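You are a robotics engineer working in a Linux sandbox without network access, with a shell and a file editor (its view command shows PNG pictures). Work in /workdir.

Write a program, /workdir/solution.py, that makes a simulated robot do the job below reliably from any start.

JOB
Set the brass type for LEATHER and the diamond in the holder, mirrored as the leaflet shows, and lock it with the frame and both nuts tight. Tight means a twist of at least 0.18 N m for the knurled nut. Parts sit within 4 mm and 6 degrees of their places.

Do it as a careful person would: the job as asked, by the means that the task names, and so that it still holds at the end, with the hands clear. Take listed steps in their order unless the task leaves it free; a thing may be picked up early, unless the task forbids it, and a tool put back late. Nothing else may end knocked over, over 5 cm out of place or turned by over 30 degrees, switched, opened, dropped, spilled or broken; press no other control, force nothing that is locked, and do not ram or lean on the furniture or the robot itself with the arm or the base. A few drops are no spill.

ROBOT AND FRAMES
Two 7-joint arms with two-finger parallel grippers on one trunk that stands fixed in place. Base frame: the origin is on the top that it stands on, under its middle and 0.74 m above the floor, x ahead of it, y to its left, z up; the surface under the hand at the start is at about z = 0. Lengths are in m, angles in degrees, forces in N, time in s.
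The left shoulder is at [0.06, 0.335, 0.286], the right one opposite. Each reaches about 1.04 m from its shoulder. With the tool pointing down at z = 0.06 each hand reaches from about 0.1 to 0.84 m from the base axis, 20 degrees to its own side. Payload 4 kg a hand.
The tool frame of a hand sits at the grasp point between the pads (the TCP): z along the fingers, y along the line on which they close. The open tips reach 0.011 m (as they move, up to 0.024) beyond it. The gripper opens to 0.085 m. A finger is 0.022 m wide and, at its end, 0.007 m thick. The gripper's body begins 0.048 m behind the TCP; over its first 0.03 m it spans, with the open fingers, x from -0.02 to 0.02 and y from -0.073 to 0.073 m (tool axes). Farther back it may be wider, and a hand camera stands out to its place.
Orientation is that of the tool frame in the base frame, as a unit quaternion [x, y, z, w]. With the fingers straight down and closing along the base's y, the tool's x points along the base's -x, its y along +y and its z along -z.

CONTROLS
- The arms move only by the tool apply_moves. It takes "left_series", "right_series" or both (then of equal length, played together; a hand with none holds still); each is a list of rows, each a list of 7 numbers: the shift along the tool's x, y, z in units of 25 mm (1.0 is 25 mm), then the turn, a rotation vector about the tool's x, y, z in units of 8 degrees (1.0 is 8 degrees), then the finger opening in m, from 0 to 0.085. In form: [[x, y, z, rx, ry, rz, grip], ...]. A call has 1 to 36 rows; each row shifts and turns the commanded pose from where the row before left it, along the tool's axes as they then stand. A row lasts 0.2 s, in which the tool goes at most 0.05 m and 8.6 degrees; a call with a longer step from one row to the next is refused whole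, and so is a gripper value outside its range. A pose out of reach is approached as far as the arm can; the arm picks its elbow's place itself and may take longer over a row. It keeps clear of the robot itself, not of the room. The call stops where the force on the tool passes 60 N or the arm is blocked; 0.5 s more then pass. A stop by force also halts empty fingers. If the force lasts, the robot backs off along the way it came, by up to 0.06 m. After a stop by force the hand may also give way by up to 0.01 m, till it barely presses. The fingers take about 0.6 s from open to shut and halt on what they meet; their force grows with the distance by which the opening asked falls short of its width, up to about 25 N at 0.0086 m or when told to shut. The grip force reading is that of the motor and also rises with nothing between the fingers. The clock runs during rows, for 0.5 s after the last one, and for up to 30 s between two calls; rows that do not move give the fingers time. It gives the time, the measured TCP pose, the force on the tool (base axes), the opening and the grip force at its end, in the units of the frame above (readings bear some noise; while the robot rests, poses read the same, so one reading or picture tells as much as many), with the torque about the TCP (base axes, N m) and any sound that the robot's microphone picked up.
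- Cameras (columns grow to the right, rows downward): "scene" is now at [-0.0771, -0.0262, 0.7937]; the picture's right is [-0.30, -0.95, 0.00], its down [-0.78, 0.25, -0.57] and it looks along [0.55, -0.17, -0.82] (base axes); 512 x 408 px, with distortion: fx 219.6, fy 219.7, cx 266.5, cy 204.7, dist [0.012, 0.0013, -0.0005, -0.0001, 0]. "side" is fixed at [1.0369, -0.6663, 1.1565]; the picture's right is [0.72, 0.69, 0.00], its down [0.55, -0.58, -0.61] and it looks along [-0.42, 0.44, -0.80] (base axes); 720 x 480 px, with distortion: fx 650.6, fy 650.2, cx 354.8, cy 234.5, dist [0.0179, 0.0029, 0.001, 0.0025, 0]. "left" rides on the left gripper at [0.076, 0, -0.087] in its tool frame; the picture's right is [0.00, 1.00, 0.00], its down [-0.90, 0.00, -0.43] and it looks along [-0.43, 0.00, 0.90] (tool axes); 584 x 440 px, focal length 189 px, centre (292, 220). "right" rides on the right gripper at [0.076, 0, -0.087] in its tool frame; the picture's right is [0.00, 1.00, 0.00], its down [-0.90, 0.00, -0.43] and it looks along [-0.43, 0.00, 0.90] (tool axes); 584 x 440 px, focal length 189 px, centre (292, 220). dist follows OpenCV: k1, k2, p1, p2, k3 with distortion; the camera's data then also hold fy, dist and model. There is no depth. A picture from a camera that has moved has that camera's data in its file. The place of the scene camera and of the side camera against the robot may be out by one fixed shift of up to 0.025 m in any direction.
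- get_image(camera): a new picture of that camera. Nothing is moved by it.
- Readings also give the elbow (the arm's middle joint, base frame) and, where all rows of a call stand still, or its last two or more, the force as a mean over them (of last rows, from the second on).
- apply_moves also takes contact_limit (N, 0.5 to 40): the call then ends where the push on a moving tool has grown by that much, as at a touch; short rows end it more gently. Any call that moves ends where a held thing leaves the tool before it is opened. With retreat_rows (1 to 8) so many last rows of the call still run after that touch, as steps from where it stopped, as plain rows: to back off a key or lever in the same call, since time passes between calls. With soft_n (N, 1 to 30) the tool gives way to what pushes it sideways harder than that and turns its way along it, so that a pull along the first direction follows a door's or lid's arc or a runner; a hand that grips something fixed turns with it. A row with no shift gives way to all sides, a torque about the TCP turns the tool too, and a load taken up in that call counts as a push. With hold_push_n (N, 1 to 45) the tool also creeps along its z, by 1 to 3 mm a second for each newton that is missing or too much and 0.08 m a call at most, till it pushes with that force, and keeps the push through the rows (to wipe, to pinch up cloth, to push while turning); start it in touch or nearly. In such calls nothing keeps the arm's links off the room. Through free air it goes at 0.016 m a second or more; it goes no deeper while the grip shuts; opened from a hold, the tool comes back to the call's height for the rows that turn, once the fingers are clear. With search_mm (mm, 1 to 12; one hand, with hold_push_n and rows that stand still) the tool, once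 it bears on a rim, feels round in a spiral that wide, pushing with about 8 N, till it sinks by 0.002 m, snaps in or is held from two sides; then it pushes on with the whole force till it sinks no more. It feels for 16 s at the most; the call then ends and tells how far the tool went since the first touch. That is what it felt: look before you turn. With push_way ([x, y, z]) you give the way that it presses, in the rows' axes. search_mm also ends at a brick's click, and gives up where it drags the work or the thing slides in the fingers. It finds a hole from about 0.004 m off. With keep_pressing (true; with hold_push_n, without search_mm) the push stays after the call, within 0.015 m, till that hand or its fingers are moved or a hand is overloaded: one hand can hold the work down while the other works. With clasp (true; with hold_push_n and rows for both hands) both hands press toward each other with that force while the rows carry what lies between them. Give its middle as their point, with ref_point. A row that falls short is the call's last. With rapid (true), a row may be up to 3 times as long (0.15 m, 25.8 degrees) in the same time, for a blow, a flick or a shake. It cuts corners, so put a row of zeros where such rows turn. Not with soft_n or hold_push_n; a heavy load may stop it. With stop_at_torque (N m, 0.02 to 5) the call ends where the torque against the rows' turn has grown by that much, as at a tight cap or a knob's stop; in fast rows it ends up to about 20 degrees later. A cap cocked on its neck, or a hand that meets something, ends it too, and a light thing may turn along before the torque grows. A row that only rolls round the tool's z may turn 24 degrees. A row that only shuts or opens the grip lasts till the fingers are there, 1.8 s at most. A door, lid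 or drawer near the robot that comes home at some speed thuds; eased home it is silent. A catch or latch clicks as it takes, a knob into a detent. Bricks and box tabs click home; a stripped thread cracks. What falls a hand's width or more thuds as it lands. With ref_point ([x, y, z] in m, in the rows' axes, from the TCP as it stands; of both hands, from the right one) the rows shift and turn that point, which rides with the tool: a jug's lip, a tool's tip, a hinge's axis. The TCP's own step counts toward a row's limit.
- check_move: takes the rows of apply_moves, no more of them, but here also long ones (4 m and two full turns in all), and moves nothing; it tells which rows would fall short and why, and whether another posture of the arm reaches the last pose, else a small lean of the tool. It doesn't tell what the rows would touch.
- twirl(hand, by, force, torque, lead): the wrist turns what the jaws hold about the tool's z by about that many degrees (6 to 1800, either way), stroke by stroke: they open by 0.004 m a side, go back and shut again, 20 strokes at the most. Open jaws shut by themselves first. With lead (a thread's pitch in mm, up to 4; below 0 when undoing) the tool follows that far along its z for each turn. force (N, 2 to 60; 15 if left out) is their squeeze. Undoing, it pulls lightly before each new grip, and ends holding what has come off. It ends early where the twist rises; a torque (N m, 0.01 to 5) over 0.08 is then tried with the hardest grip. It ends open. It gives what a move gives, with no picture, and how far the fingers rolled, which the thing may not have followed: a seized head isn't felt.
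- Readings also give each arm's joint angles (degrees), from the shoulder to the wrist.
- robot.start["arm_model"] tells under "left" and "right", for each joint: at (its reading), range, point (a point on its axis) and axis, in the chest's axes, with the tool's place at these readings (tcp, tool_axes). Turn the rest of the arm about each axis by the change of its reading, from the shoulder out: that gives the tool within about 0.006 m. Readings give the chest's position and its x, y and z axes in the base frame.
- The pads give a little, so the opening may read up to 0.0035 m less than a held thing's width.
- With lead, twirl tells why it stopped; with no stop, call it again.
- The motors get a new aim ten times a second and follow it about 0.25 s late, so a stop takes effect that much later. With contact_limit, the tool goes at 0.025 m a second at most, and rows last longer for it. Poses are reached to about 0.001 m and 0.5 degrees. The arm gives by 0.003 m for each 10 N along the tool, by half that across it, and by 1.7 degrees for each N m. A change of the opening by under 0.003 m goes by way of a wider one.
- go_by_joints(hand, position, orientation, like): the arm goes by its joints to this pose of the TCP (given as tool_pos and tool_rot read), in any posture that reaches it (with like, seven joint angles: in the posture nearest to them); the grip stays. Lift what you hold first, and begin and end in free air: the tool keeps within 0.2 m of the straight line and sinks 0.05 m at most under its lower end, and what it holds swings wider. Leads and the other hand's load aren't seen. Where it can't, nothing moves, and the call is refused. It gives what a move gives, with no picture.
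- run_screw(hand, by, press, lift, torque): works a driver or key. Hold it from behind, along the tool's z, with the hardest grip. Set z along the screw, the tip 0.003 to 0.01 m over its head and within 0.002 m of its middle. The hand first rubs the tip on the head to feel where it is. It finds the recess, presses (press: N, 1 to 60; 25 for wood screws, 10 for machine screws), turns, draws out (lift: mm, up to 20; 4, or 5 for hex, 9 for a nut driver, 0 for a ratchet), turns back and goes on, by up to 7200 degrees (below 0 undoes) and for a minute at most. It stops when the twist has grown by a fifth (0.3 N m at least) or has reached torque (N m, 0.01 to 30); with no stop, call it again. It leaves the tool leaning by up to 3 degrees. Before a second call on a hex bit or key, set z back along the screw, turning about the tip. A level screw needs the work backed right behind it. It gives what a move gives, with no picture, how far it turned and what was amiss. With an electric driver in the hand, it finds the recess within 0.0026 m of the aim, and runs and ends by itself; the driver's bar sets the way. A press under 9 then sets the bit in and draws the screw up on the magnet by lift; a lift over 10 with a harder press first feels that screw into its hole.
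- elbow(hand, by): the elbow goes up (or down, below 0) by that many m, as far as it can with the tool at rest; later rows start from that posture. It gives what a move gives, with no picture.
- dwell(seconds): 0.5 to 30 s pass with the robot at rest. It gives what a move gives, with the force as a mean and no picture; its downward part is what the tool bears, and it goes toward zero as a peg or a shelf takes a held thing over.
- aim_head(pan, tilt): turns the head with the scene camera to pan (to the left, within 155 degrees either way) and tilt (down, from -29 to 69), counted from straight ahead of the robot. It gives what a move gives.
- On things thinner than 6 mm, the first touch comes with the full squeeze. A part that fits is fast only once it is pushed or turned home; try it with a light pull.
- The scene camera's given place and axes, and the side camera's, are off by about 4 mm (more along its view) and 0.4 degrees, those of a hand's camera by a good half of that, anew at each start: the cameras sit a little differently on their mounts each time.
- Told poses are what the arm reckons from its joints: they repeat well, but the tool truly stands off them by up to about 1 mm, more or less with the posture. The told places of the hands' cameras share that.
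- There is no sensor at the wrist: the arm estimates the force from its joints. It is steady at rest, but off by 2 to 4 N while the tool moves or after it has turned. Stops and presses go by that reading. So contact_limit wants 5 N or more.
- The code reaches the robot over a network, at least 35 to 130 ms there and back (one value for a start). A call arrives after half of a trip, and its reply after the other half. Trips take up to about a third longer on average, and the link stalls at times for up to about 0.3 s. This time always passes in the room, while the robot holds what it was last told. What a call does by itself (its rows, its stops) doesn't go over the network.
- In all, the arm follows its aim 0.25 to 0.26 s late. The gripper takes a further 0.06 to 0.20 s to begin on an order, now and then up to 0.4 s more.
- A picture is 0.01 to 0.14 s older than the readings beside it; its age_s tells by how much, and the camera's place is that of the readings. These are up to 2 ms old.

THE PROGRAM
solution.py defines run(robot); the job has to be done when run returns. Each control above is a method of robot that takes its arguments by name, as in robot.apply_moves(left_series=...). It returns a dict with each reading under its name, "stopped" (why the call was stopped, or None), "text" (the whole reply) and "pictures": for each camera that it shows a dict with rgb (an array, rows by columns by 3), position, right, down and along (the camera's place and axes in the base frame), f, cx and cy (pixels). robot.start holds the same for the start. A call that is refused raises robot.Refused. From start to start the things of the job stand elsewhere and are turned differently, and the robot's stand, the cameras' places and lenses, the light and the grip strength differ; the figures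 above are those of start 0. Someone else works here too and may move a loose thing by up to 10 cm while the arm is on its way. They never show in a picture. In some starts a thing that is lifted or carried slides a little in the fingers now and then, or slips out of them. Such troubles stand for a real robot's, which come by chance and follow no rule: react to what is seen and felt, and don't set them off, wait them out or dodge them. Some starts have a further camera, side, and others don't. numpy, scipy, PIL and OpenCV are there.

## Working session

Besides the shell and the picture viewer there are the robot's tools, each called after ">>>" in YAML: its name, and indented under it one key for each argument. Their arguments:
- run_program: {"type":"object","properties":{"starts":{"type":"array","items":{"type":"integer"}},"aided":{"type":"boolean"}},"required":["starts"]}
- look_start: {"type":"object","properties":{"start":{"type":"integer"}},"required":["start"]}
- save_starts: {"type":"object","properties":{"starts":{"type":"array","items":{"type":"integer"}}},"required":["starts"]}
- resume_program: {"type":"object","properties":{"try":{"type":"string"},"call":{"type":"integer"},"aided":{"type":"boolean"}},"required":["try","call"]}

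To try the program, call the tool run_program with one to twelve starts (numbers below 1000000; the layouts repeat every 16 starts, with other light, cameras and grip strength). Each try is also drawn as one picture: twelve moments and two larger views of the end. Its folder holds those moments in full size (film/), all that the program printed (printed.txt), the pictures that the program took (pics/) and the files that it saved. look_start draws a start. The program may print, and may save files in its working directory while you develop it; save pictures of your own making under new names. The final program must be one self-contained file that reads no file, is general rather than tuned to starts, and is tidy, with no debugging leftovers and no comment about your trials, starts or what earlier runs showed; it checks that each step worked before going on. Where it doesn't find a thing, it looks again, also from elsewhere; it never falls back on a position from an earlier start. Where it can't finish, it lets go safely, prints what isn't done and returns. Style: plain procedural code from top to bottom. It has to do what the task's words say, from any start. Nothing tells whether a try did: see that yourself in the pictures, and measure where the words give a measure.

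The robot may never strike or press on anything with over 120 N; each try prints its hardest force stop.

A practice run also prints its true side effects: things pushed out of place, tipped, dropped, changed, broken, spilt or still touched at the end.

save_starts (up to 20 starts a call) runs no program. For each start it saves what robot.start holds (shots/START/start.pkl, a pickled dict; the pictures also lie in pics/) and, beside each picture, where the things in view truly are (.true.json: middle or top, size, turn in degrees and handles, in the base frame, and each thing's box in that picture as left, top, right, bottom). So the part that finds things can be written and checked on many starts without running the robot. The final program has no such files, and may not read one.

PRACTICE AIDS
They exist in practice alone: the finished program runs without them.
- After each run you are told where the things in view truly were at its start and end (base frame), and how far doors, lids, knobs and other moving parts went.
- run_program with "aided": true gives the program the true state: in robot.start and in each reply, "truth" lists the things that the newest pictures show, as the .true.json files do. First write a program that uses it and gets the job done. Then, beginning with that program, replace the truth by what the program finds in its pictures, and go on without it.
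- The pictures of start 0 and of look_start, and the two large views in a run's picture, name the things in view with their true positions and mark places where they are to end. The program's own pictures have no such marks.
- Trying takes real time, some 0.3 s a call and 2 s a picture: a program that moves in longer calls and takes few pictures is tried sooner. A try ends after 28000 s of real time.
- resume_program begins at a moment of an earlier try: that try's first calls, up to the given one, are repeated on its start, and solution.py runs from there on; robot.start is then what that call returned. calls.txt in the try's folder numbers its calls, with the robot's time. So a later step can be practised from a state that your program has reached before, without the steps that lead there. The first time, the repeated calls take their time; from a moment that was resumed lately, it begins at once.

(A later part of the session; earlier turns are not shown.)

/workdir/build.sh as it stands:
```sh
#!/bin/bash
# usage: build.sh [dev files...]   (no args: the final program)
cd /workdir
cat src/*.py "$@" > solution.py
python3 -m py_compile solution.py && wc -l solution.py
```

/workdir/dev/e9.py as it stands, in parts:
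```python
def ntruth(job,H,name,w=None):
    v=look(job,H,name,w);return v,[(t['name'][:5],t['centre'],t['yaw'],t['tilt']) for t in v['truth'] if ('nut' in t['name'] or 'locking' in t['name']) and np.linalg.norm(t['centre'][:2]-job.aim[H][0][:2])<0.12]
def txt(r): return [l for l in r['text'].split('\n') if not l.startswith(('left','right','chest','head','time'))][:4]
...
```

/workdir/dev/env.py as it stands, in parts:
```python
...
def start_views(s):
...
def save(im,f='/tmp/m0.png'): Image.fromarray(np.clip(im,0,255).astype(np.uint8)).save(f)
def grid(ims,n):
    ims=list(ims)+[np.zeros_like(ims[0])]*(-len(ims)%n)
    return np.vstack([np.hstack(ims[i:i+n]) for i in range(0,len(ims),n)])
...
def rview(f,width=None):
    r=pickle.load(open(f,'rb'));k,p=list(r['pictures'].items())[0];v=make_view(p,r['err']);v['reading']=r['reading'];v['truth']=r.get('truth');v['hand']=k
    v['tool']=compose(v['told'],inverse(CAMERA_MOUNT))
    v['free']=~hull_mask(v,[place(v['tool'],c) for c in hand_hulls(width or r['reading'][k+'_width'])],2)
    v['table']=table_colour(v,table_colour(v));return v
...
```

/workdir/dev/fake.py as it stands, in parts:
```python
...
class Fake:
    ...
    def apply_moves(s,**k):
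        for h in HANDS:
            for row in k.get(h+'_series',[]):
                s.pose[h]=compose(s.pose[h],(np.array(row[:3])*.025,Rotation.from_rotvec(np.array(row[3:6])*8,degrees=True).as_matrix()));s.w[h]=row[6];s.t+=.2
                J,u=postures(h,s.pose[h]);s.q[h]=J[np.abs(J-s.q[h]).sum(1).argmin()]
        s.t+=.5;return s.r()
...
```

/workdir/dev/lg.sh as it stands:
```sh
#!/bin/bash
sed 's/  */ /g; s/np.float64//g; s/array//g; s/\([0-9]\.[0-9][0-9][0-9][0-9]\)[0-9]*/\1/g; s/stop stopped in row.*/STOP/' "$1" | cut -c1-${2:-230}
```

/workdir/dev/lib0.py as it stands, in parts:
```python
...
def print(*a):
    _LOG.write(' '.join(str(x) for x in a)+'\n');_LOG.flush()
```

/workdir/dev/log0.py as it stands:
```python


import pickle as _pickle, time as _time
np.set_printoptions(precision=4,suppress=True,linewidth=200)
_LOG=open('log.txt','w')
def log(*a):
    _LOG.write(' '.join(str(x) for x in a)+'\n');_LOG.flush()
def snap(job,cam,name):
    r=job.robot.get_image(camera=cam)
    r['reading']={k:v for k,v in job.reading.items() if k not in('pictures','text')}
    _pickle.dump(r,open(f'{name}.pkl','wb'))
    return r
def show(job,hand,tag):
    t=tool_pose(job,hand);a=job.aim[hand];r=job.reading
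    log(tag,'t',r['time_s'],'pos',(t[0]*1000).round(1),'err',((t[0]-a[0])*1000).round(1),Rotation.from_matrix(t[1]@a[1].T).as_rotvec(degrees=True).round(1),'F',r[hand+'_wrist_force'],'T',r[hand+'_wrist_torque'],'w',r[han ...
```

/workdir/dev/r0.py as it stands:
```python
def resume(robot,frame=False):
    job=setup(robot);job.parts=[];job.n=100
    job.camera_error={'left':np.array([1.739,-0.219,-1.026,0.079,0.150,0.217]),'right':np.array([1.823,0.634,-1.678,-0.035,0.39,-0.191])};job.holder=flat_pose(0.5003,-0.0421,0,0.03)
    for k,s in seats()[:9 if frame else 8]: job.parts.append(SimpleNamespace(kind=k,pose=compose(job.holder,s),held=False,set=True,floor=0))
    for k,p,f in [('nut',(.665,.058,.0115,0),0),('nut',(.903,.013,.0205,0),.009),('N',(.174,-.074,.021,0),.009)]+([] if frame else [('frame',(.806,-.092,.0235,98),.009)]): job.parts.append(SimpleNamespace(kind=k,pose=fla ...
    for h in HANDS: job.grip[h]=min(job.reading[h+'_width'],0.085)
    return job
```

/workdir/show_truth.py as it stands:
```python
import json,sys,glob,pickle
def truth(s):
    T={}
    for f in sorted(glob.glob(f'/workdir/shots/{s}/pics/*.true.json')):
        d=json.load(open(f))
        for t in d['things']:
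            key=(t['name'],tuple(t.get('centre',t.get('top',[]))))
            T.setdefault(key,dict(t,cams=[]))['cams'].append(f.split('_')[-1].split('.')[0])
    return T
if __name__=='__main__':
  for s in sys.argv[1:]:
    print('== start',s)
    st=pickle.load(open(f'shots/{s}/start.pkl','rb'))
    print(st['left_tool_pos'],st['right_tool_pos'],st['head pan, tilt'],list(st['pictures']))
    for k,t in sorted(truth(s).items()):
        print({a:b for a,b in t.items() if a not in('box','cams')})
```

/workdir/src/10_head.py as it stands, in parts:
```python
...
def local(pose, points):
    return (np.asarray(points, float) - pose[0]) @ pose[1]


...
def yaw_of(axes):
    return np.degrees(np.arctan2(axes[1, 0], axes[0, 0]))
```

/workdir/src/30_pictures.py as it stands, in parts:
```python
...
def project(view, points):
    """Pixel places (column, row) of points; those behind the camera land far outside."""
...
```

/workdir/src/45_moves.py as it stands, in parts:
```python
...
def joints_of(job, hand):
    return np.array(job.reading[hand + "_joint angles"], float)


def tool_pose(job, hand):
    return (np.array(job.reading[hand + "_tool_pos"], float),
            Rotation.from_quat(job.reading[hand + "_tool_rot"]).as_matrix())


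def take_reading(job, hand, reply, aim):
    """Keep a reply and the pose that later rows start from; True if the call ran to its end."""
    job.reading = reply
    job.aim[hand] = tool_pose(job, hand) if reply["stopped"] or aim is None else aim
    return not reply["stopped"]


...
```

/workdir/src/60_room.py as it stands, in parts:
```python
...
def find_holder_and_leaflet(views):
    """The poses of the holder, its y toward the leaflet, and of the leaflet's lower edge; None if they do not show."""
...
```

```bash
cd /workdir; bash dev/lg.sh runs/013_start0/log.txt 400
```

```text
[('locki', [0.501, -0.043, 0.035], -180.0, 0)]
left 4.1751 [ 0. -0. 23.47 -173.87 -46.59 -0. ]
seen [ 1.14 -0.46 0. 0. 0. 0. ]
at t 323.0 pos [666.1 57.2 34.9] err [-0. -0.3 -0.1] [-0.1 -0.1 -0.2] F [-1.1, -0.9, 1.5] T [-0.02, -0.1, -0.12] w 0.044 0.1 stop None
shut t 324.1 pos [665.8 57.5 35.8] err [-0.3 -0. 0.8] [-0.1 -0.1 -0.2] F [1.3, -2.0, 0.9] T [0.14, 0.28, -0.04] w 0.0257 24.1 stop None
[('knurl', [0.666, 0.057, 0.012], 111.0, 1)]
[('knurl', [0.666, 0.057, 0.09], 111.0, 0)]
[34.6372 58.1558 0. 45.1151 -0. 76.7291 -4.6672] True
[('locki', [0.501, -0.043, 0.035], -180.0, 0), ('knurl', [0.605, -0.042, 0.102], 51.0, 0)]
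[('locki', [0.501, -0.043, 0.035], -180.0, 0), ('knurl', [0.605, -0.042, 0.067], 51.0, 0)]
over t 331.9 pos [605.6 -42.3 91.3] err [-0.2 -0.3 0.3] [ 0.2 -0.1 -0. ] F [0.0, 0.9, -0.5] T [-0.23, 0.09, 0.08] w 0.0257 24.7 stop None
down t 334.3 pos [605.4 -42.1 78.8] err [-0.4 -0.1 3.8] [ 0.2 -0.1 0.1] F [-1.0, -0.2, 4.4] T [0.21, 0.22, -0.27] w 0.0257 24.7 stop None
depth [-0.4 -0.0552 7.8303] [('locki', [0.501, -0.043, 0.035], -180.0, 0), ('knurl', [0.605, -0.042, 0.055], 49.0, 0)]
['fingers rolled: 360.0', 'strokes: 3']
twirl 360 t 356.7 pos [604.5 -41.7 78.3] err [0. 0. 0.] [0. 0. 0.] F [-0.1, 1.0, 3.3] T [0.12, 0.08, -0.31] w 0.0384 0.1 stop None
depth [-1.3 0.3448 7.3303] [ 22. 64.3 -35.9 49.9 33.3 73.5 159.7] [('locki', [0.501, -0.043, 0.035], -180.0, 0), ('knurl', [0.605, -0.042, 0.054], 48.0, 0)]
['fingers rolled: 720.0', 'strokes: 5']
twirl 720 t 415.0 pos [605.2 -41.9 76.5] err [0. 0. 0.] [0. 0. 0.] F [1.5, -0.1, 4.4] T [0.39, 0.35, -0.3] w 0.0387 0.1 stop None
depth [-0.6 0.1448 5.5303] [ 22.3 64.6 -35.5 49.1 33. 74. 159.7] [('locki', [0.501, -0.043, 0.035], -180.0, 0), ('knurl', [0.605, -0.042, 0.052], 47.0, 0)]
['fingers rolled: 720.0', 'strokes: 5']
twirl 720 t 473.7 pos [604.9 -41.6 74.8] err [0. 0. 0.] [0. 0. 0.] F [0.7, -0.1, 3.3] T [0.39, 0.1, -0.27] w 0.0384 0.1 stop None
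depth [-0.9 0.4448 3.8303] [ 22.1 64.5 -35.7 50. 33.4 73.2 159.4] [('locki', [0.501, -0.043, 0.035], -180.0, 0), ('knurl', [0.605, -0.042, 0.05], 46.0, 0)]
['fingers rolled: 373.0', 'strokes: 5', 'stopped: the twist at the wrist rose to the torque asked for']
twirl 1800 t 521.9 pos [604.7 -41.7 73.1] err [0. 0. 0.] [0. 0. 0.] F [1.3, -1.0, -1.2] T [0.09, 0.17, -0.12] w 0.0384 0.1 stop the twist at the wrist rose to the torque asked for
depth [-1.1 0.3448 2.1303] [32.8 59.9 -3.7 51.7 3.5 67.9 9.1] [('locki', [0.501, -0.043, 0.035], -180.0, 0), ('knurl', [0.605, -0.042, 0.048], 30.0, 0)]
```

```bash
cd /workdir
tail -3 runs/013_start0/calls.txt
sed -n '1,3p' dev/e9.py > dev/r1.py
cat > dev/e10.py <<'E'
def run(robot):
    job=resume(robot,True);H='left';log(list(robot.start.keys()))
    for k,tq in enumerate((0.18,0.25,0.3,0.4,0.5,0.7,1.0,1.5)):
        r=robot.twirl(hand=H,by=90,lead=1.0,torque=tq);take_reading(job,H,r,None);log(tq,txt(r),r['time_s'],[k for k in r if not k.startswith(('left','right'))] if k==0 else '');log(ntruth(job,H,f'n_tw{k}')[1])
E
./build.sh dev/log0.py dev/x0.py dev/r0.py dev/r1.py dev/e10.py
```

```text
257 473.7 s get_image
258 521.9 s twirl
259 521.9 s get_image
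980 solution.py
```

>>> resume_program:
  try: "013_start0"
  call: 258
  aided: true

```text
start 0: the program ran to its end; ended at 652 s after 16 calls; force stops 0; side effects: none; picture: runs/014_start0/film.png
truly, at the start (base frame, m): letter l type middle [0.457, 0.032, 0.012], turned -116.0 degrees; letter e type middle [0.267, -0.296, 0.012], turned -114.0 degrees; letter a type middle [0.164, 0.033, 0.021], turned -6.0 degrees; letter t type middle [0.472, -0.179, 0.012], turned 156.0 degrees; letter h type middle [0.49, -0.122, 0.012], turned -7.0 degrees; letter e type middle [0.228, 0.167, 0.012], turned -50.0 degrees; letter r type middle [0.316, -0.138, 0.012], turned -178.0 degrees; diamond type middle [0.389, 0.099, 0.012], turned 61.0 degrees; locking frame middle [0.806, -0.092, 0.024], turned 98.0 degrees; knurled nut middle [0.665, 0.058, 0.012], turned 111.0 degrees; knurled nut middle [0.903, 0.013, 0.021], turned 6.0 degrees; leaflet middle [0.618, 0.264, 0.133], turned -7.0 degrees; type board middle [0.2, -0.012, 0.005], turned 0.0 degrees; letter n type middle [0.174, -0.074, 0.021], turned -2.0 degrees
truly, at the end (base frame, m): letter l type middle [0.562, -0.042, 0.036], turned 0.0 degrees; letter e type middle [0.547, -0.043, 0.036], turned 0.0 degrees; letter a type middle [0.529, -0.042, 0.036], turned 0.0 degrees; letter t type middle [0.509, -0.042, 0.036], turned 0.0 degrees; letter h type middle [0.491, -0.042, 0.036], turned 0.0 degrees; letter e type middle [0.474, -0.042, 0.036], turned 0.0 degrees; letter r type middle [0.455, -0.042, 0.036], turned 0.0 degrees; diamond type middle [0.437, -0.042, 0.036], turned 0.0 degrees; locking frame middle [0.501, -0.043, 0.035], turned -180.0 degrees; knurled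 nut middle [0.605, -0.042, 0.048], turned 25.0 degrees; knurled nut middle [0.903, 0.013, 0.021], turned 6.0 degrees; frame rest middle [0.846, -0.086, 0.011], turned 8.0 degrees; leaflet middle [0.618, 0.264, 0.133], turned -7.0 degrees; type board middle [0.2, -0.012, 0.005], turned 0.0 degrees; letter n type middle [0.174, -0.074, 0.021], turned -2.0 degrees
```

```bash
cd /workdir; bash dev/lg.sh runs/014_start0/log.txt 400
```

```text
['stopped', 'text', 'time_s', 'left_tool_pos', 'left_tool_rot', 'left_wrist_force', 'left_mean force', 'left_wrist_torque', 'left_width', 'left_finger_force', 'left_joint angles', 'left_elbow', 'right_tool_pos', 'right_tool_rot', 'right_wrist_force', 'right_mean force', 'right_wrist_torque', 'right_width', 'right_finger_force', 'right_joint angles', 'right_elbow', 'chest position', 'chest axes', '
0.18 ['fingers rolled: 2.0', 'strokes: 2', 'stopped: the twist at the wrist rose to the torque asked for'] 533.6 ['stopped', 'text', 'time_s', 'chest position', 'chest axes', 'head pan, tilt', 'fingers rolled', 'strokes', 'truth', 'pictures']
[('locki', [0.501, -0.043, 0.035], -180.0, 0), ('knurl', [0.605, -0.042, 0.048], 28.0, 0)]
0.25 ['fingers rolled: 90.0', 'strokes: 2'] 542.7 
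[('locki', [0.501, -0.043, 0.035], -180.0, 0), ('knurl', [0.605, -0.042, 0.048], 28.0, 0)]
0.3 ['fingers rolled: 90.0', 'strokes: 3'] 566.1 
[('locki', [0.501, -0.043, 0.035], -180.0, 0), ('knurl', [0.605, -0.042, 0.048], 27.0, 0)]
0.4 ['fingers rolled: 90.0', 'strokes: 2'] 580.8 
[('locki', [0.501, -0.043, 0.035], -180.0, 0), ('knurl', [0.605, -0.042, 0.048], 26.0, 0)]
0.5 ['fingers rolled: 90.0', 'strokes: 2'] 603.3 
[('locki', [0.501, -0.043, 0.035], -180.0, 0), ('knurl', [0.605, -0.042, 0.048], 26.0, 0)]
0.7 ['fingers rolled: 90.0', 'strokes: 2'] 617.3 
[('locki', [0.501, -0.043, 0.035], -180.0, 0), ('knurl', [0.605, -0.042, 0.048], 25.0, 0)]
1.0 ['fingers rolled: 90.0', 'strokes: 2'] 638.0 
[('locki', [0.501, -0.043, 0.035], -180.0, 0), ('knurl', [0.605, -0.042, 0.048], 25.0, 0)]
1.5 ['fingers rolled: 90.0', 'strokes: 2'] 652.0 
[('locki', [0.501, -0.043, 0.035], -180.0, 0), ('knurl', [0.605, -0.042, 0.048], 25.0, 0)]
```

```bash
cd /workdir; cat > dev/e10.py <<'E'
def run(robot):
    job=resume(robot,True);H='left'
    def step(deg,n,tag,**o):
        out=[]
        for i in range(n):
            r=robot.apply_moves(**{H+'_series':[[0,0,0,0,0,deg/8,job.grip[H]]]},**o);job.reading=r
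            out.append((joints_of(job,H)[6],r[H+'_wrist_torque'][2])+((r['stopped'][:30],) if r['stopped'] else ()))
        job.aim[H]=tool_pose(job,H)
        log(tag,out,job.reading[H+'_width'],job.reading[H+'_finger_force'],ntruth(job,H,'n')[1][1:])
    step(-4,3,'open back');step(2,5,'open fwd')
    job.grip[H]=0;step(0,1,'shut')
    step(0.7,6,'shut fwd');step(1.5,6,'shut fwd');step(6,4,'shut fwd')
    job.grip[H]=0.038;step(0,1,'open');step(2,3,'open fwd')
    for tq in (0.15,0.2,0.25,0.3):
        job.grip[H]=0;step(0,1,'shut');a=joints_of(job,H)[6]
        r=robot.apply_moves(**{H+'_series':[[0,0,0,0,0,1/8,0]]*20},stop_at_torque=tq);job.reading=r;log(tq,joints_of(job,H)[6]-a,r['stopped'],r[H+'_wrist_torque'])
        job.grip[H]=0.038;step(0,1,'open');step(-8,2,'back');step(2,2,'fwd')
E
./build.sh dev/log0.py dev/x0.py dev/r0.py dev/r1.py dev/e10.py
```

```text
993 solution.py
```

>>> resume_program:
  try: "013_start0"
  call: 258
  aided: true

```text
start 0: the program ran to its end; ended at 581 s after 81 calls; force stops 0; side effects: none; picture: runs/015_start0/film.png
truly, at the start (base frame, m): letter l type middle [0.457, 0.032, 0.012], turned -116.0 degrees; letter e type middle [0.267, -0.296, 0.012], turned -114.0 degrees; letter a type middle [0.164, 0.033, 0.021], turned -6.0 degrees; letter t type middle [0.472, -0.179, 0.012], turned 156.0 degrees; letter h type middle [0.49, -0.122, 0.012], turned -7.0 degrees; letter e type middle [0.228, 0.167, 0.012], turned -50.0 degrees; letter r type middle [0.316, -0.138, 0.012], turned -178.0 degrees; diamond type middle [0.389, 0.099, 0.012], turned 61.0 degrees; locking frame middle [0.806, -0.092, 0.024], turned 98.0 degrees; knurled nut middle [0.665, 0.058, 0.012], turned 111.0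 degrees; knurled nut middle [0.903, 0.013, 0.021], turned 6.0 degrees; leaflet middle [0.618, 0.264, 0.133], turned -7.0 degrees; type board middle [0.2, -0.012, 0.005], turned 0.0 degrees; letter n type middle [0.174, -0.074, 0.021], turned -2.0 degrees
truly, at the end (base frame, m): letter l type middle [0.562, -0.042, 0.036], turned 0.0 degrees; letter e type middle [0.547, -0.043, 0.036], turned 0.0 degrees; letter a type middle [0.529, -0.042, 0.036], turned 0.0 degrees; letter t type middle [0.509, -0.042, 0.036], turned 0.0 degrees; letter h type middle [0.491, -0.042, 0.036], turned 0.0 degrees; letter e type middle [0.474, -0.042, 0.036], turned 0.0 degrees; letter r type middle [0.455, -0.042, 0.036], turned 0.0 degrees; diamond type middle [0.437, -0.042, 0.036], turned 0.0 degrees; locking frame middle [0.501, -0.043, 0.035], turned -180.0 degrees; knurled nut middle [0.605, -0.042, 0.048], turned 26.0 degrees; knurled nut middle [0.903, 0.013, 0.021], turned 6.0 degrees; frame rest middle [0.846, -0.086, 0.011], turned 8.0 degrees; leaflet middle [0.618, 0.264, 0.133], turned -7.0 degrees; type board middle [0.2, -0.012, 0.005], turned 0.0 degrees; letter n type middle [0.174, -0.074, 0.021], turned -2.0 degrees
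```

```bash
cd /workdir; bash dev/lg.sh runs/015_start0/log.txt 400 | sed 's/[()]//g'
```

```text
open back [5.4, -0.16, 2.1, -0.07, -1.5, -0.06] 0.0387 0.0 ['knurl', [0.605, -0.042, 0.048], 30.0, 0]
open fwd [0.1, -0.06, 1.8, -0.16, 3.8, -0.11, 5.5, -0.13, 7.3, -0.13] 0.0387 0.0 ['knurl', [0.605, -0.042, 0.048], 30.0, 0]
shut [7.3, -0.23] 0.0251 25.1 ['knurl', [0.605, -0.042, 0.048], 30.0, 0]
shut fwd [7.9, -0.07, 8.4, -0.11, 9.2, 0.04, 9.6, 0.05, 10.2, 0.06, 10.8, 0.02] 0.0251 25.2 ['knurl', [0.605, -0.042, 0.048], 29.0, 0]
shut fwd [12.1, 0.06, 13.4, 0.09, 14.9, 0.09, 16.3, 0.01, 17.5, 0.14, 19.1, 0.0] 0.0257 24.9 ['knurl', [0.605, -0.042, 0.048], 28.0, 0]
shut fwd [24.4, 0.12, 30.2, 0.0, 35.4, -0.07, 40.4, 0.18] 0.0251 24.8 ['knurl', [0.605, -0.042, 0.048], 28.0, 0]
open [40.9, -0.22] 0.0387 0.0 ['knurl', [0.605, -0.042, 0.048], 28.0, 0]
open fwd [42.6, -0.15, 44.3, -0.13, 46.2, -0.26] 0.0387 0.0 ['knurl', [0.605, -0.042, 0.048], 28.0, 0]
shut [46.1, -0.17] 0.0257 25.1 ['knurl', [0.605, -0.042, 0.048], 28.0, 0]
0.15 0.1999 stopped in row 2 left hand: the torque grew by the amount asked; the commanded pose is now the measured one [-0.1, 0.08, -0.04]
open [46.3, 0.05] 0.0381 0.1 ['knurl', [0.605, -0.042, 0.048], 28.0, 0]
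back [39.0, 0.05, 31.8, 0.11] 0.0381 0.1 ['knurl', [0.605, -0.042, 0.048], 28.0, 0]
fwd [33.4, -0.01, 35.4, 0.0] 0.0381 0.1 ['knurl', [0.605, -0.042, 0.048], 28.0, 0]
shut [35.4, -0.02] 0.0251 25.0 ['knurl', [0.605, -0.042, 0.048], 28.0, 0]
0.2 2.0 stopped in row 4 left hand: the torque grew by the amount asked; the commanded pose is now the measured one [-0.11, 0.58, 0.07]
open [37.3, 0.07] 0.0384 0.1 ['knurl', [0.605, -0.042, 0.048], 28.0, 0]
back [29.8, 0.01, 22.8, 0.15] 0.0384 0.1 ['knurl', [0.605, -0.042, 0.048], 28.0, 0]
fwd [24.4, 0.0, 26.1, 0.1] 0.0384 0.1 ['knurl', [0.605, -0.042, 0.048], 28.0, 0]
shut [26.1, 0.13] 0.026 24.7 ['knurl', [0.605, -0.042, 0.048], 28.0, 0]
0.25 17.6 None [-0.03, 0.08, 0.0]
open [44.2, -0.28] 0.0381 0.2 ['knurl', [0.605, -0.042, 0.048], 27.0, 0]
back [37.0, -0.13, 30.0, -0.05] 0.0381 0.1 ['knurl', [0.605, -0.042, 0.048], 27.0, 0]
fwd [31.7, -0.06, 33.5, 0.03] 0.0381 0.0 ['knurl', [0.605, -0.042, 0.048], 27.0, 0]
shut [33.5, 0.07] 0.0257 25.1 ['knurl', [0.605, -0.042, 0.048], 27.0, 0]
0.3 17.6 None [-0.02, -0.12, 0.03]
open [51.6, -0.12] 0.0381 0.1 ['knurl', [0.605, -0.042, 0.048], 26.0, 0]
back [44.4, -0.14, 37.3, -0.09] 0.0381 0.1 ['knurl', [0.605, -0.042, 0.048], 26.0, 0]
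fwd [38.9, -0.15, 40.6, -0.06] 0.0381 0.1 ['knurl', [0.605, -0.042, 0.048], 26.0, 0]
```

```bash
cd /workdir
ls runs/009_start0 | head -50 | tr '\n' ' '; ls runs/010_start0/ | grep -E "H4|D7" | tr '\n' ' '; cd dev; cat > /tmp/a.py <<'E'
from env import *
ims=[]
def zoom(v,p,r=0.03,n=240):
    c=project(v,np.array(p));s=np.abs(project(v,np.array(p)+r*np.eye(3))-c).max()
    M=np.array([[2*s/n,0,c[0]-s],[0,2*s/n,c[1]-s]]);return cv2.warpAffine(v['rgb'],M,(n,n),flags=cv2.INTER_CUBIC|cv2.WARP_INVERSE_MAP)[::-1,::-1]*1.4
for name,p in (('H',(0.49,-0.122,0.012)),('D',(0.389,0.099,0.012))):
    out=[]
    for f in sorted(glob.glob('../runs/010_start0/v*.pkl')):
        v=rview(f);tr=[t for t in v['truth'] if t['name'] in ('letter h type' if name=='H' else 'diamond type',)]
        if not tr: continue
        c=np.array(tr[0]['centre']);d=v['pose'][0]-c;px=project(v,c)
        if v['hand']!='right' or not(20<px[0]<560 and 20<px[1]<420) or not v['free'][int(px[1]),int(px[0])]: continue
        az=(np.degrees(np.arctan2(d[1],d[0]))-tr[0]['yaw'])%360;el=np.degrees(np.arcsin(d[2]/np.linalg.norm(d)))
        if c[2]<0.02: out.append((az,el,np.linalg.norm(d),v,c))
    for a0 in (0,90,180,270):
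        o=min(out,key=lambda o:abs((o[0]-a0+180)%360-180)/30+o[2]/0.08+abs(o[1]-45)/25);print(name,np.round(o[:3],2));ims.append(zoom(o[3],o[4],0.022))
save(grid(ims,4))
E
python3 /tmp/a.py 2>&1 | tail -9 || true; PYTHONPATH=. python3 /tmp/a.py
```

```text
calls.txt film film.png leaf0.pkl leaf1.pkl leaf2.pkl log.txt obl_A9.pkl obl_D6.pkl obl_E0.pkl obl_E8.pkl obl_H2.pkl obl_L5.pkl obl_N7.pkl obl_R4.pkl obl_T1.pkl obl_nut3.pkl pics printed.txt solution.py top_A9.pkl top_D6.pkl top_E0.pkl top_E8.pkl top_H2.pkl top_L5.pkl top_N7.pkl top_R4.pkl top_T1.pkl top_nut3.pkl touch0.pkl touch20.pkl touch44.pkl touch70.pkl v041_H4_hover.pkl v042_H4_top.pkl v043_H4_shut.pkl v044_H4_lifted.pkl v045_H4_high.pkl v046_H4_over.pkl v047_H4_in.pkl v048_H4_after.pkl v065_D7_hover.pkl v066_D7_top.pkl v067_D7_shut.pkl v068_D7_lifted.pkl v069_D7_high.pkl v070_D7_over.pkl v071_D7_in.pkl v072_D7_after.pkl Traceback (most recent call last):
  File "/tmp/a.py", line 1, in <module>
    from env import *
ModuleNotFoundError: No module named 'env'Traceback (most recent call last):
  File "/tmp/a.py", line 1, in <module>
    from env import *
  File "/workdir/dev/env.py", line 4, in <module>
    for _f in sorted(glob.glob('/workdir/src/*.py')): exec(compile(open(_f).read(),_f,'exec'))
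                                                      ~~~~^^^^^^^^^^^^^^^^^^^^^^^^^^^^^^^^^^^^
  File "/workdir/src/10_head.py", line 8, in <module>
    import cv2
ModuleNotFoundError: No module named 'cv2'
```

```bash
cd /workdir; cat > py <<'E'
#!/bin/bash
# run stdin (or a file) with dev/env.py loaded
cd /workdir/dev; (echo "from env import *"; cat "$@") > _t.py; OMP_NUM_THREADS=1 python3 _t.py
E
chmod +x py; ./py /tmp/a.py
```

```text
H [307.8   46.83   0.15]
H [87.98 69.    0.19]
H [178.41  55.25   0.14]
H [307.8   46.83   0.15]
D [359.03  57.58   0.13]
D [359.03  57.58   0.13]
D [211.27  44.63   0.19]
D [247.84  59.58   0.19]
```

View /tmp/m0.png

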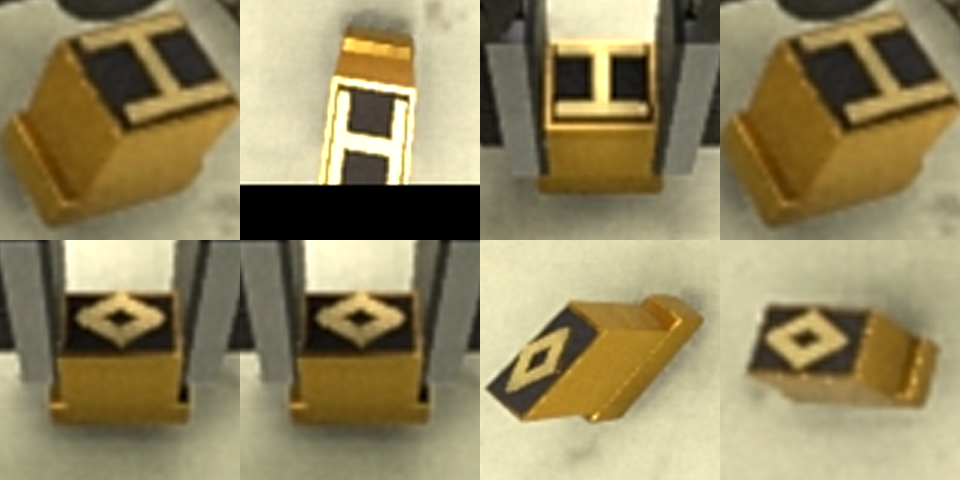

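```bash
cd /workdir; df -h . | tail -1; du -sh runs; ls runs/013_start0/pics | head -8; cat runs/013_start0/pics/$(ls runs/013_start0/pics | grep json | tail -1) | cut -c1-500; grep -E "^(down|over \[)" runs/010_start0/log.txt | sed 's/  */ /g' | cut -c1-190 | head -16
```

```text
/dev/vda        252G  1.9G   80G   3% /
329M	runs
268_left.json
268_left.png
272_left.json
272_left.png
274_left.json
274_left.png
280_left.json
280_left.png
{"position": [0.6583, -0.0952, 0.1609], "right": [-0.7078, -0.7064, -0.0014], "down": [-0.641, 0.6415, 0.4213], "along": [-0.2967, 0.2991, -0.9069], "f": 189.4, "cx": 292.0, "cy": 220.0, "age_s": 0.045}
over [-1.46 -0.06 -1.37 0. 3.43 -0. ] 0.04299949 holder [ 0.17 -0.29 0. 0. 0. 0.28] 1.0 part in holder [-1.33 -0.14 8.77 -0.19 3.48 -0.49]
down dy 0.07 t 84.4 pos [557.8 -41.8 59.1] err [0. 0. 0.] [0. 0. 0.] F [-0.5, -0.4, -0.3] T [0.22, 0.19, 0.07] w 0.0189 25.3 stop stopped in row 7 (right hand): the force on the tool changed
over [-9.62 0.33 -8.87 0. 13.09 -0. ] 0.30374083 holder [0.41 0.01 0. 0. 0. 0.22] 0.9821428571428571 part in holder [-9.5 -0.06 0.72 -0.03 13.32 -0.38]
down dy -0.14 t 115.7 pos [542.9 -42.3 64.8] err [0. 0. 0.] [0. 0. 0.] F [0.6, 1.1, 0.1] T [-0.13, 0.13, -0.07] w 0.0189 24.6 stop stopped in row 5 (left hand): the force on the tool changed
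over [-6.45 -0.28 -7.44 0. 5.64 -0. ] 0.30956292 holder [0.04 0.07 0. 0. 0. 0.29] 1.0 part in holder [-6.55 0.27 2.47 -0.17 5.68 -0.14]
down dy 0.50 t 145.4 pos [526.7 -41.9 58.9] err [0. 0. 0.] [0. 0. 0.] F [0.7, 1.2, 0.4] T [-0.29, 0.09, 0.04] w 0.0192 25.0 stop stopped in row 7 (right hand): the force on the tool changed 
over [ 1.09 0.1 -1.16 0. -1.61 -0. ] 0.1143665 holder [-0.36 0.13 0. 0. 0. 0.31] 1.0 part in holder [ 1.84 0.22 7.9 -0.12 -1.6 -0.36]
down dy 0.08 t 173.4 pos [506.5 -41.9 58.9] err [0. 0. 0.] [0. 0. 0.] F [-0.1, 0.0, 2.9] T [0.18, 0.15, -0.18] w 0.0192 24.7 stop stopped in row 7 (right hand): the force on the tool changed
over [ 0.57 -0.05 0.68 -0. -3.68 -0. ] 0.116390705 holder [ 0.21 -0.01 0. 0. 0. 0.27] 1.0 part in holder [ 0.85 0.36 10.8 0.12 -3.58 -0.36]
down dy 0.00 t 192.9 pos [488.9 -41.9 58.9] err [0. 0. 0.] [0. 0. 0.] F [-0.5, -1.3, 1.1] T [0.29, -0.1, 0.1] w 0.0192 25.0 stop stopped in row 7 (right hand): the force on the tool changed 
over [ 0.11 -0.04 1.33 -0. -3.4 -0. ] 0.10262326 holder [0.18 0.04 0. 0. 0. 0.28] 0.9705882352941176 part in holder [-0.05 0.37 10.67 -0.09 -3.1 -0.49]
down dy -0.05 t 219.8 pos [469.8 -41.8 59.4] err [0. 0. 0.] [0. 0. 0.] F [-1.2, 0.5, 0.0] T [-0.21, 0.13, 0.06] w 0.0189 24.7 stop stopped in row 7 (right hand): the force on the tool change
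over [-3.68 0.32 -3.37 -0. 5.28 -0. ] 0.32115924 holder [-0.3 -0.06 0. 0. 0. 0.28] 1.0 part in holder [-3.42 1. 6.91 -0.04 5.51 -0.18]
down dy -0.60 t 248.7 pos [453.5 -42.5 58.9] err [0. 0. 0.] [0. 0. 0.] F [1.5, -1.4, -0.1] T [0.19, 0.27, 0.11] w 0.0189 24.9 stop stopped in row 7 (right hand): the force on the tool change
over [-4.65 0.05 -4.62 0. 4.6 -0. ] 0.39511424 holder [-1.66 0.26 0. 0. 0. 0.28] 1.0 part in holder [-2.98 0.41 5.17 -0.19 4.85 -0.02]
down dy -0.09 t 271.9 pos [433. -41.9 59.2] err [0.3 0. 3.4] [-0.3 0. 0.2] F [-0.8, -1.1, 5.0] T [-0.04, -0.03, 0.0] w 0.0192 25.4 stop None
```

```bash
cd /workdir; ./py <<'E'
from show_truth import truth
H={}
for s in range(16):
    st,V=start_views(s);h,l=find_holder_and_leaflet(list(v for k,v in V.items() if k!='side'));H[s]=(h,l)
    T=truth(s);P=np.array([local(h,t['centre']) for k,t in T.items() if 'centre' in t and ('nut' in k[0] or ' type' in k[0])])
    f=[t for k,t in T.items() if 'locking' in k[0]][0]
    print(s,(h[0][:2]*100).round(),round(yaw_of(h[1])),'x',(P[:,0].min()*100).round(),(P[:,0].max()*100).round(),'y',(P[:,1].min()*100).round(),(P[:,1].max()*100).round(),'frame',(local(h,f['centre'])[:2]*100).round(),round(f['yaw']-yaw_of(h[1])),'leaf',(local(h,l[0])[:2]*100).round(),'robot',(local(h,np.zeros(3))[:2]*100).round(),[(k[0],t['tilt'],t['yaw']) for k,t in T.items() if t.get('tilt',0)>5 and 'leaf' not in k[0]])
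pickle.dump(H,open('holders.pkl','wb'))
E
```

```text
0 [51. -4.] 0 x -34.0 40.0 y -25.0 21.0 frame [30. -5.] 98 leaf [10. 22.] robot [-51.   4.] []
1 [50. -4.] 0 x -38.0 45.0 y -15.0 14.0 frame [23.  8.] 82 leaf [-2. 26.] robot [-50.   4.] []
2 [50. -4.] 0 x -49.0 6.0 y -16.0 25.0 frame [30. -4.] 101 leaf [-1. 26.] robot [-50.   4.] []
3 [50. -4.] 1 x -45.0 16.0 y -16.0 22.0 frame [29.  3.] 100 leaf [-7. 27.] robot [-50.   5.] []
4 [50. -4.] 0 x -38.0 30.0 y -20.0 23.0 frame [30.  7.] 57 leaf [ 6. 25.] robot [-50.   4.] [('letter l type', 90, 63.0)]
5 [50. -4.] 1 x -46.0 37.0 y -18.0 11.0 frame [24. -6.] 98 leaf [-1. 27.] robot [-50.   4.] [('letter l type', 90, 130.0)]
6 [ 39. -24.] -46 x -39.0 16.0 y -22.0 17.0 frame [31. -7.] 94 leaf [ 7. 23.] robot [-45. -11.] []
7 [50. -4.] 0 x -37.0 14.0 y -21.0 28.0 frame [30. -3.] 75 leaf [ 7. 22.] robot [-50.   4.] [('letter a type', 90, -122.0)]
8 [ 39. -25.] -45 x -44.0 37.0 y -21.0 19.0 frame [28. -3.] 112 leaf [-11.  20.] robot [-45. -10.] []
9 [50. -4.] 0 x -40.0 39.0 y -20.0 17.0 frame [31. -1.] 80 leaf [-2. 20.] robot [-50.   4.] [('letter l type', 90, 45.0), ('knurled nut', 180, 95.0), ('knurled nut', 180, -39.0)]
10 [39. 24.] -135 x -40.0 44.0 y -22.0 14.0 frame [23.  5.] 96 leaf [-12.  20.] robot [ 45. -11.] []
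11 [50. -4.] 0 x -42.0 41.0 y -20.0 25.0 frame [31.  3.] 74 leaf [ 8. 26.] robot [-50.   4.] [('letter a type', 90, -74.0), ('diamond type', 90, -68.0)]
12 [50. -4.] 0 x -42.0 44.0 y -19.0 28.0 frame [30. -0.] 64 leaf [ 8. 22.] robot [-50.   4.] []
13 [50. -4.] 1 x -40.0 12.0 y -14.0 22.0 frame [26.  1.] 87 leaf [-1. 25.] robot [-50.   4.] []
14 [51. -4.] 0 x -38.0 12.0 y -19.0 19.0 frame [27.  8.] 78 leaf [-6. 24.] robot [-51.   4.] []
15 [ 39. -25.] -45 x -51.0 47.0 y -11.0 28.0 frame [24.  6.] 96 leaf [ 0. 23.] robot [-45. -10.] []
```

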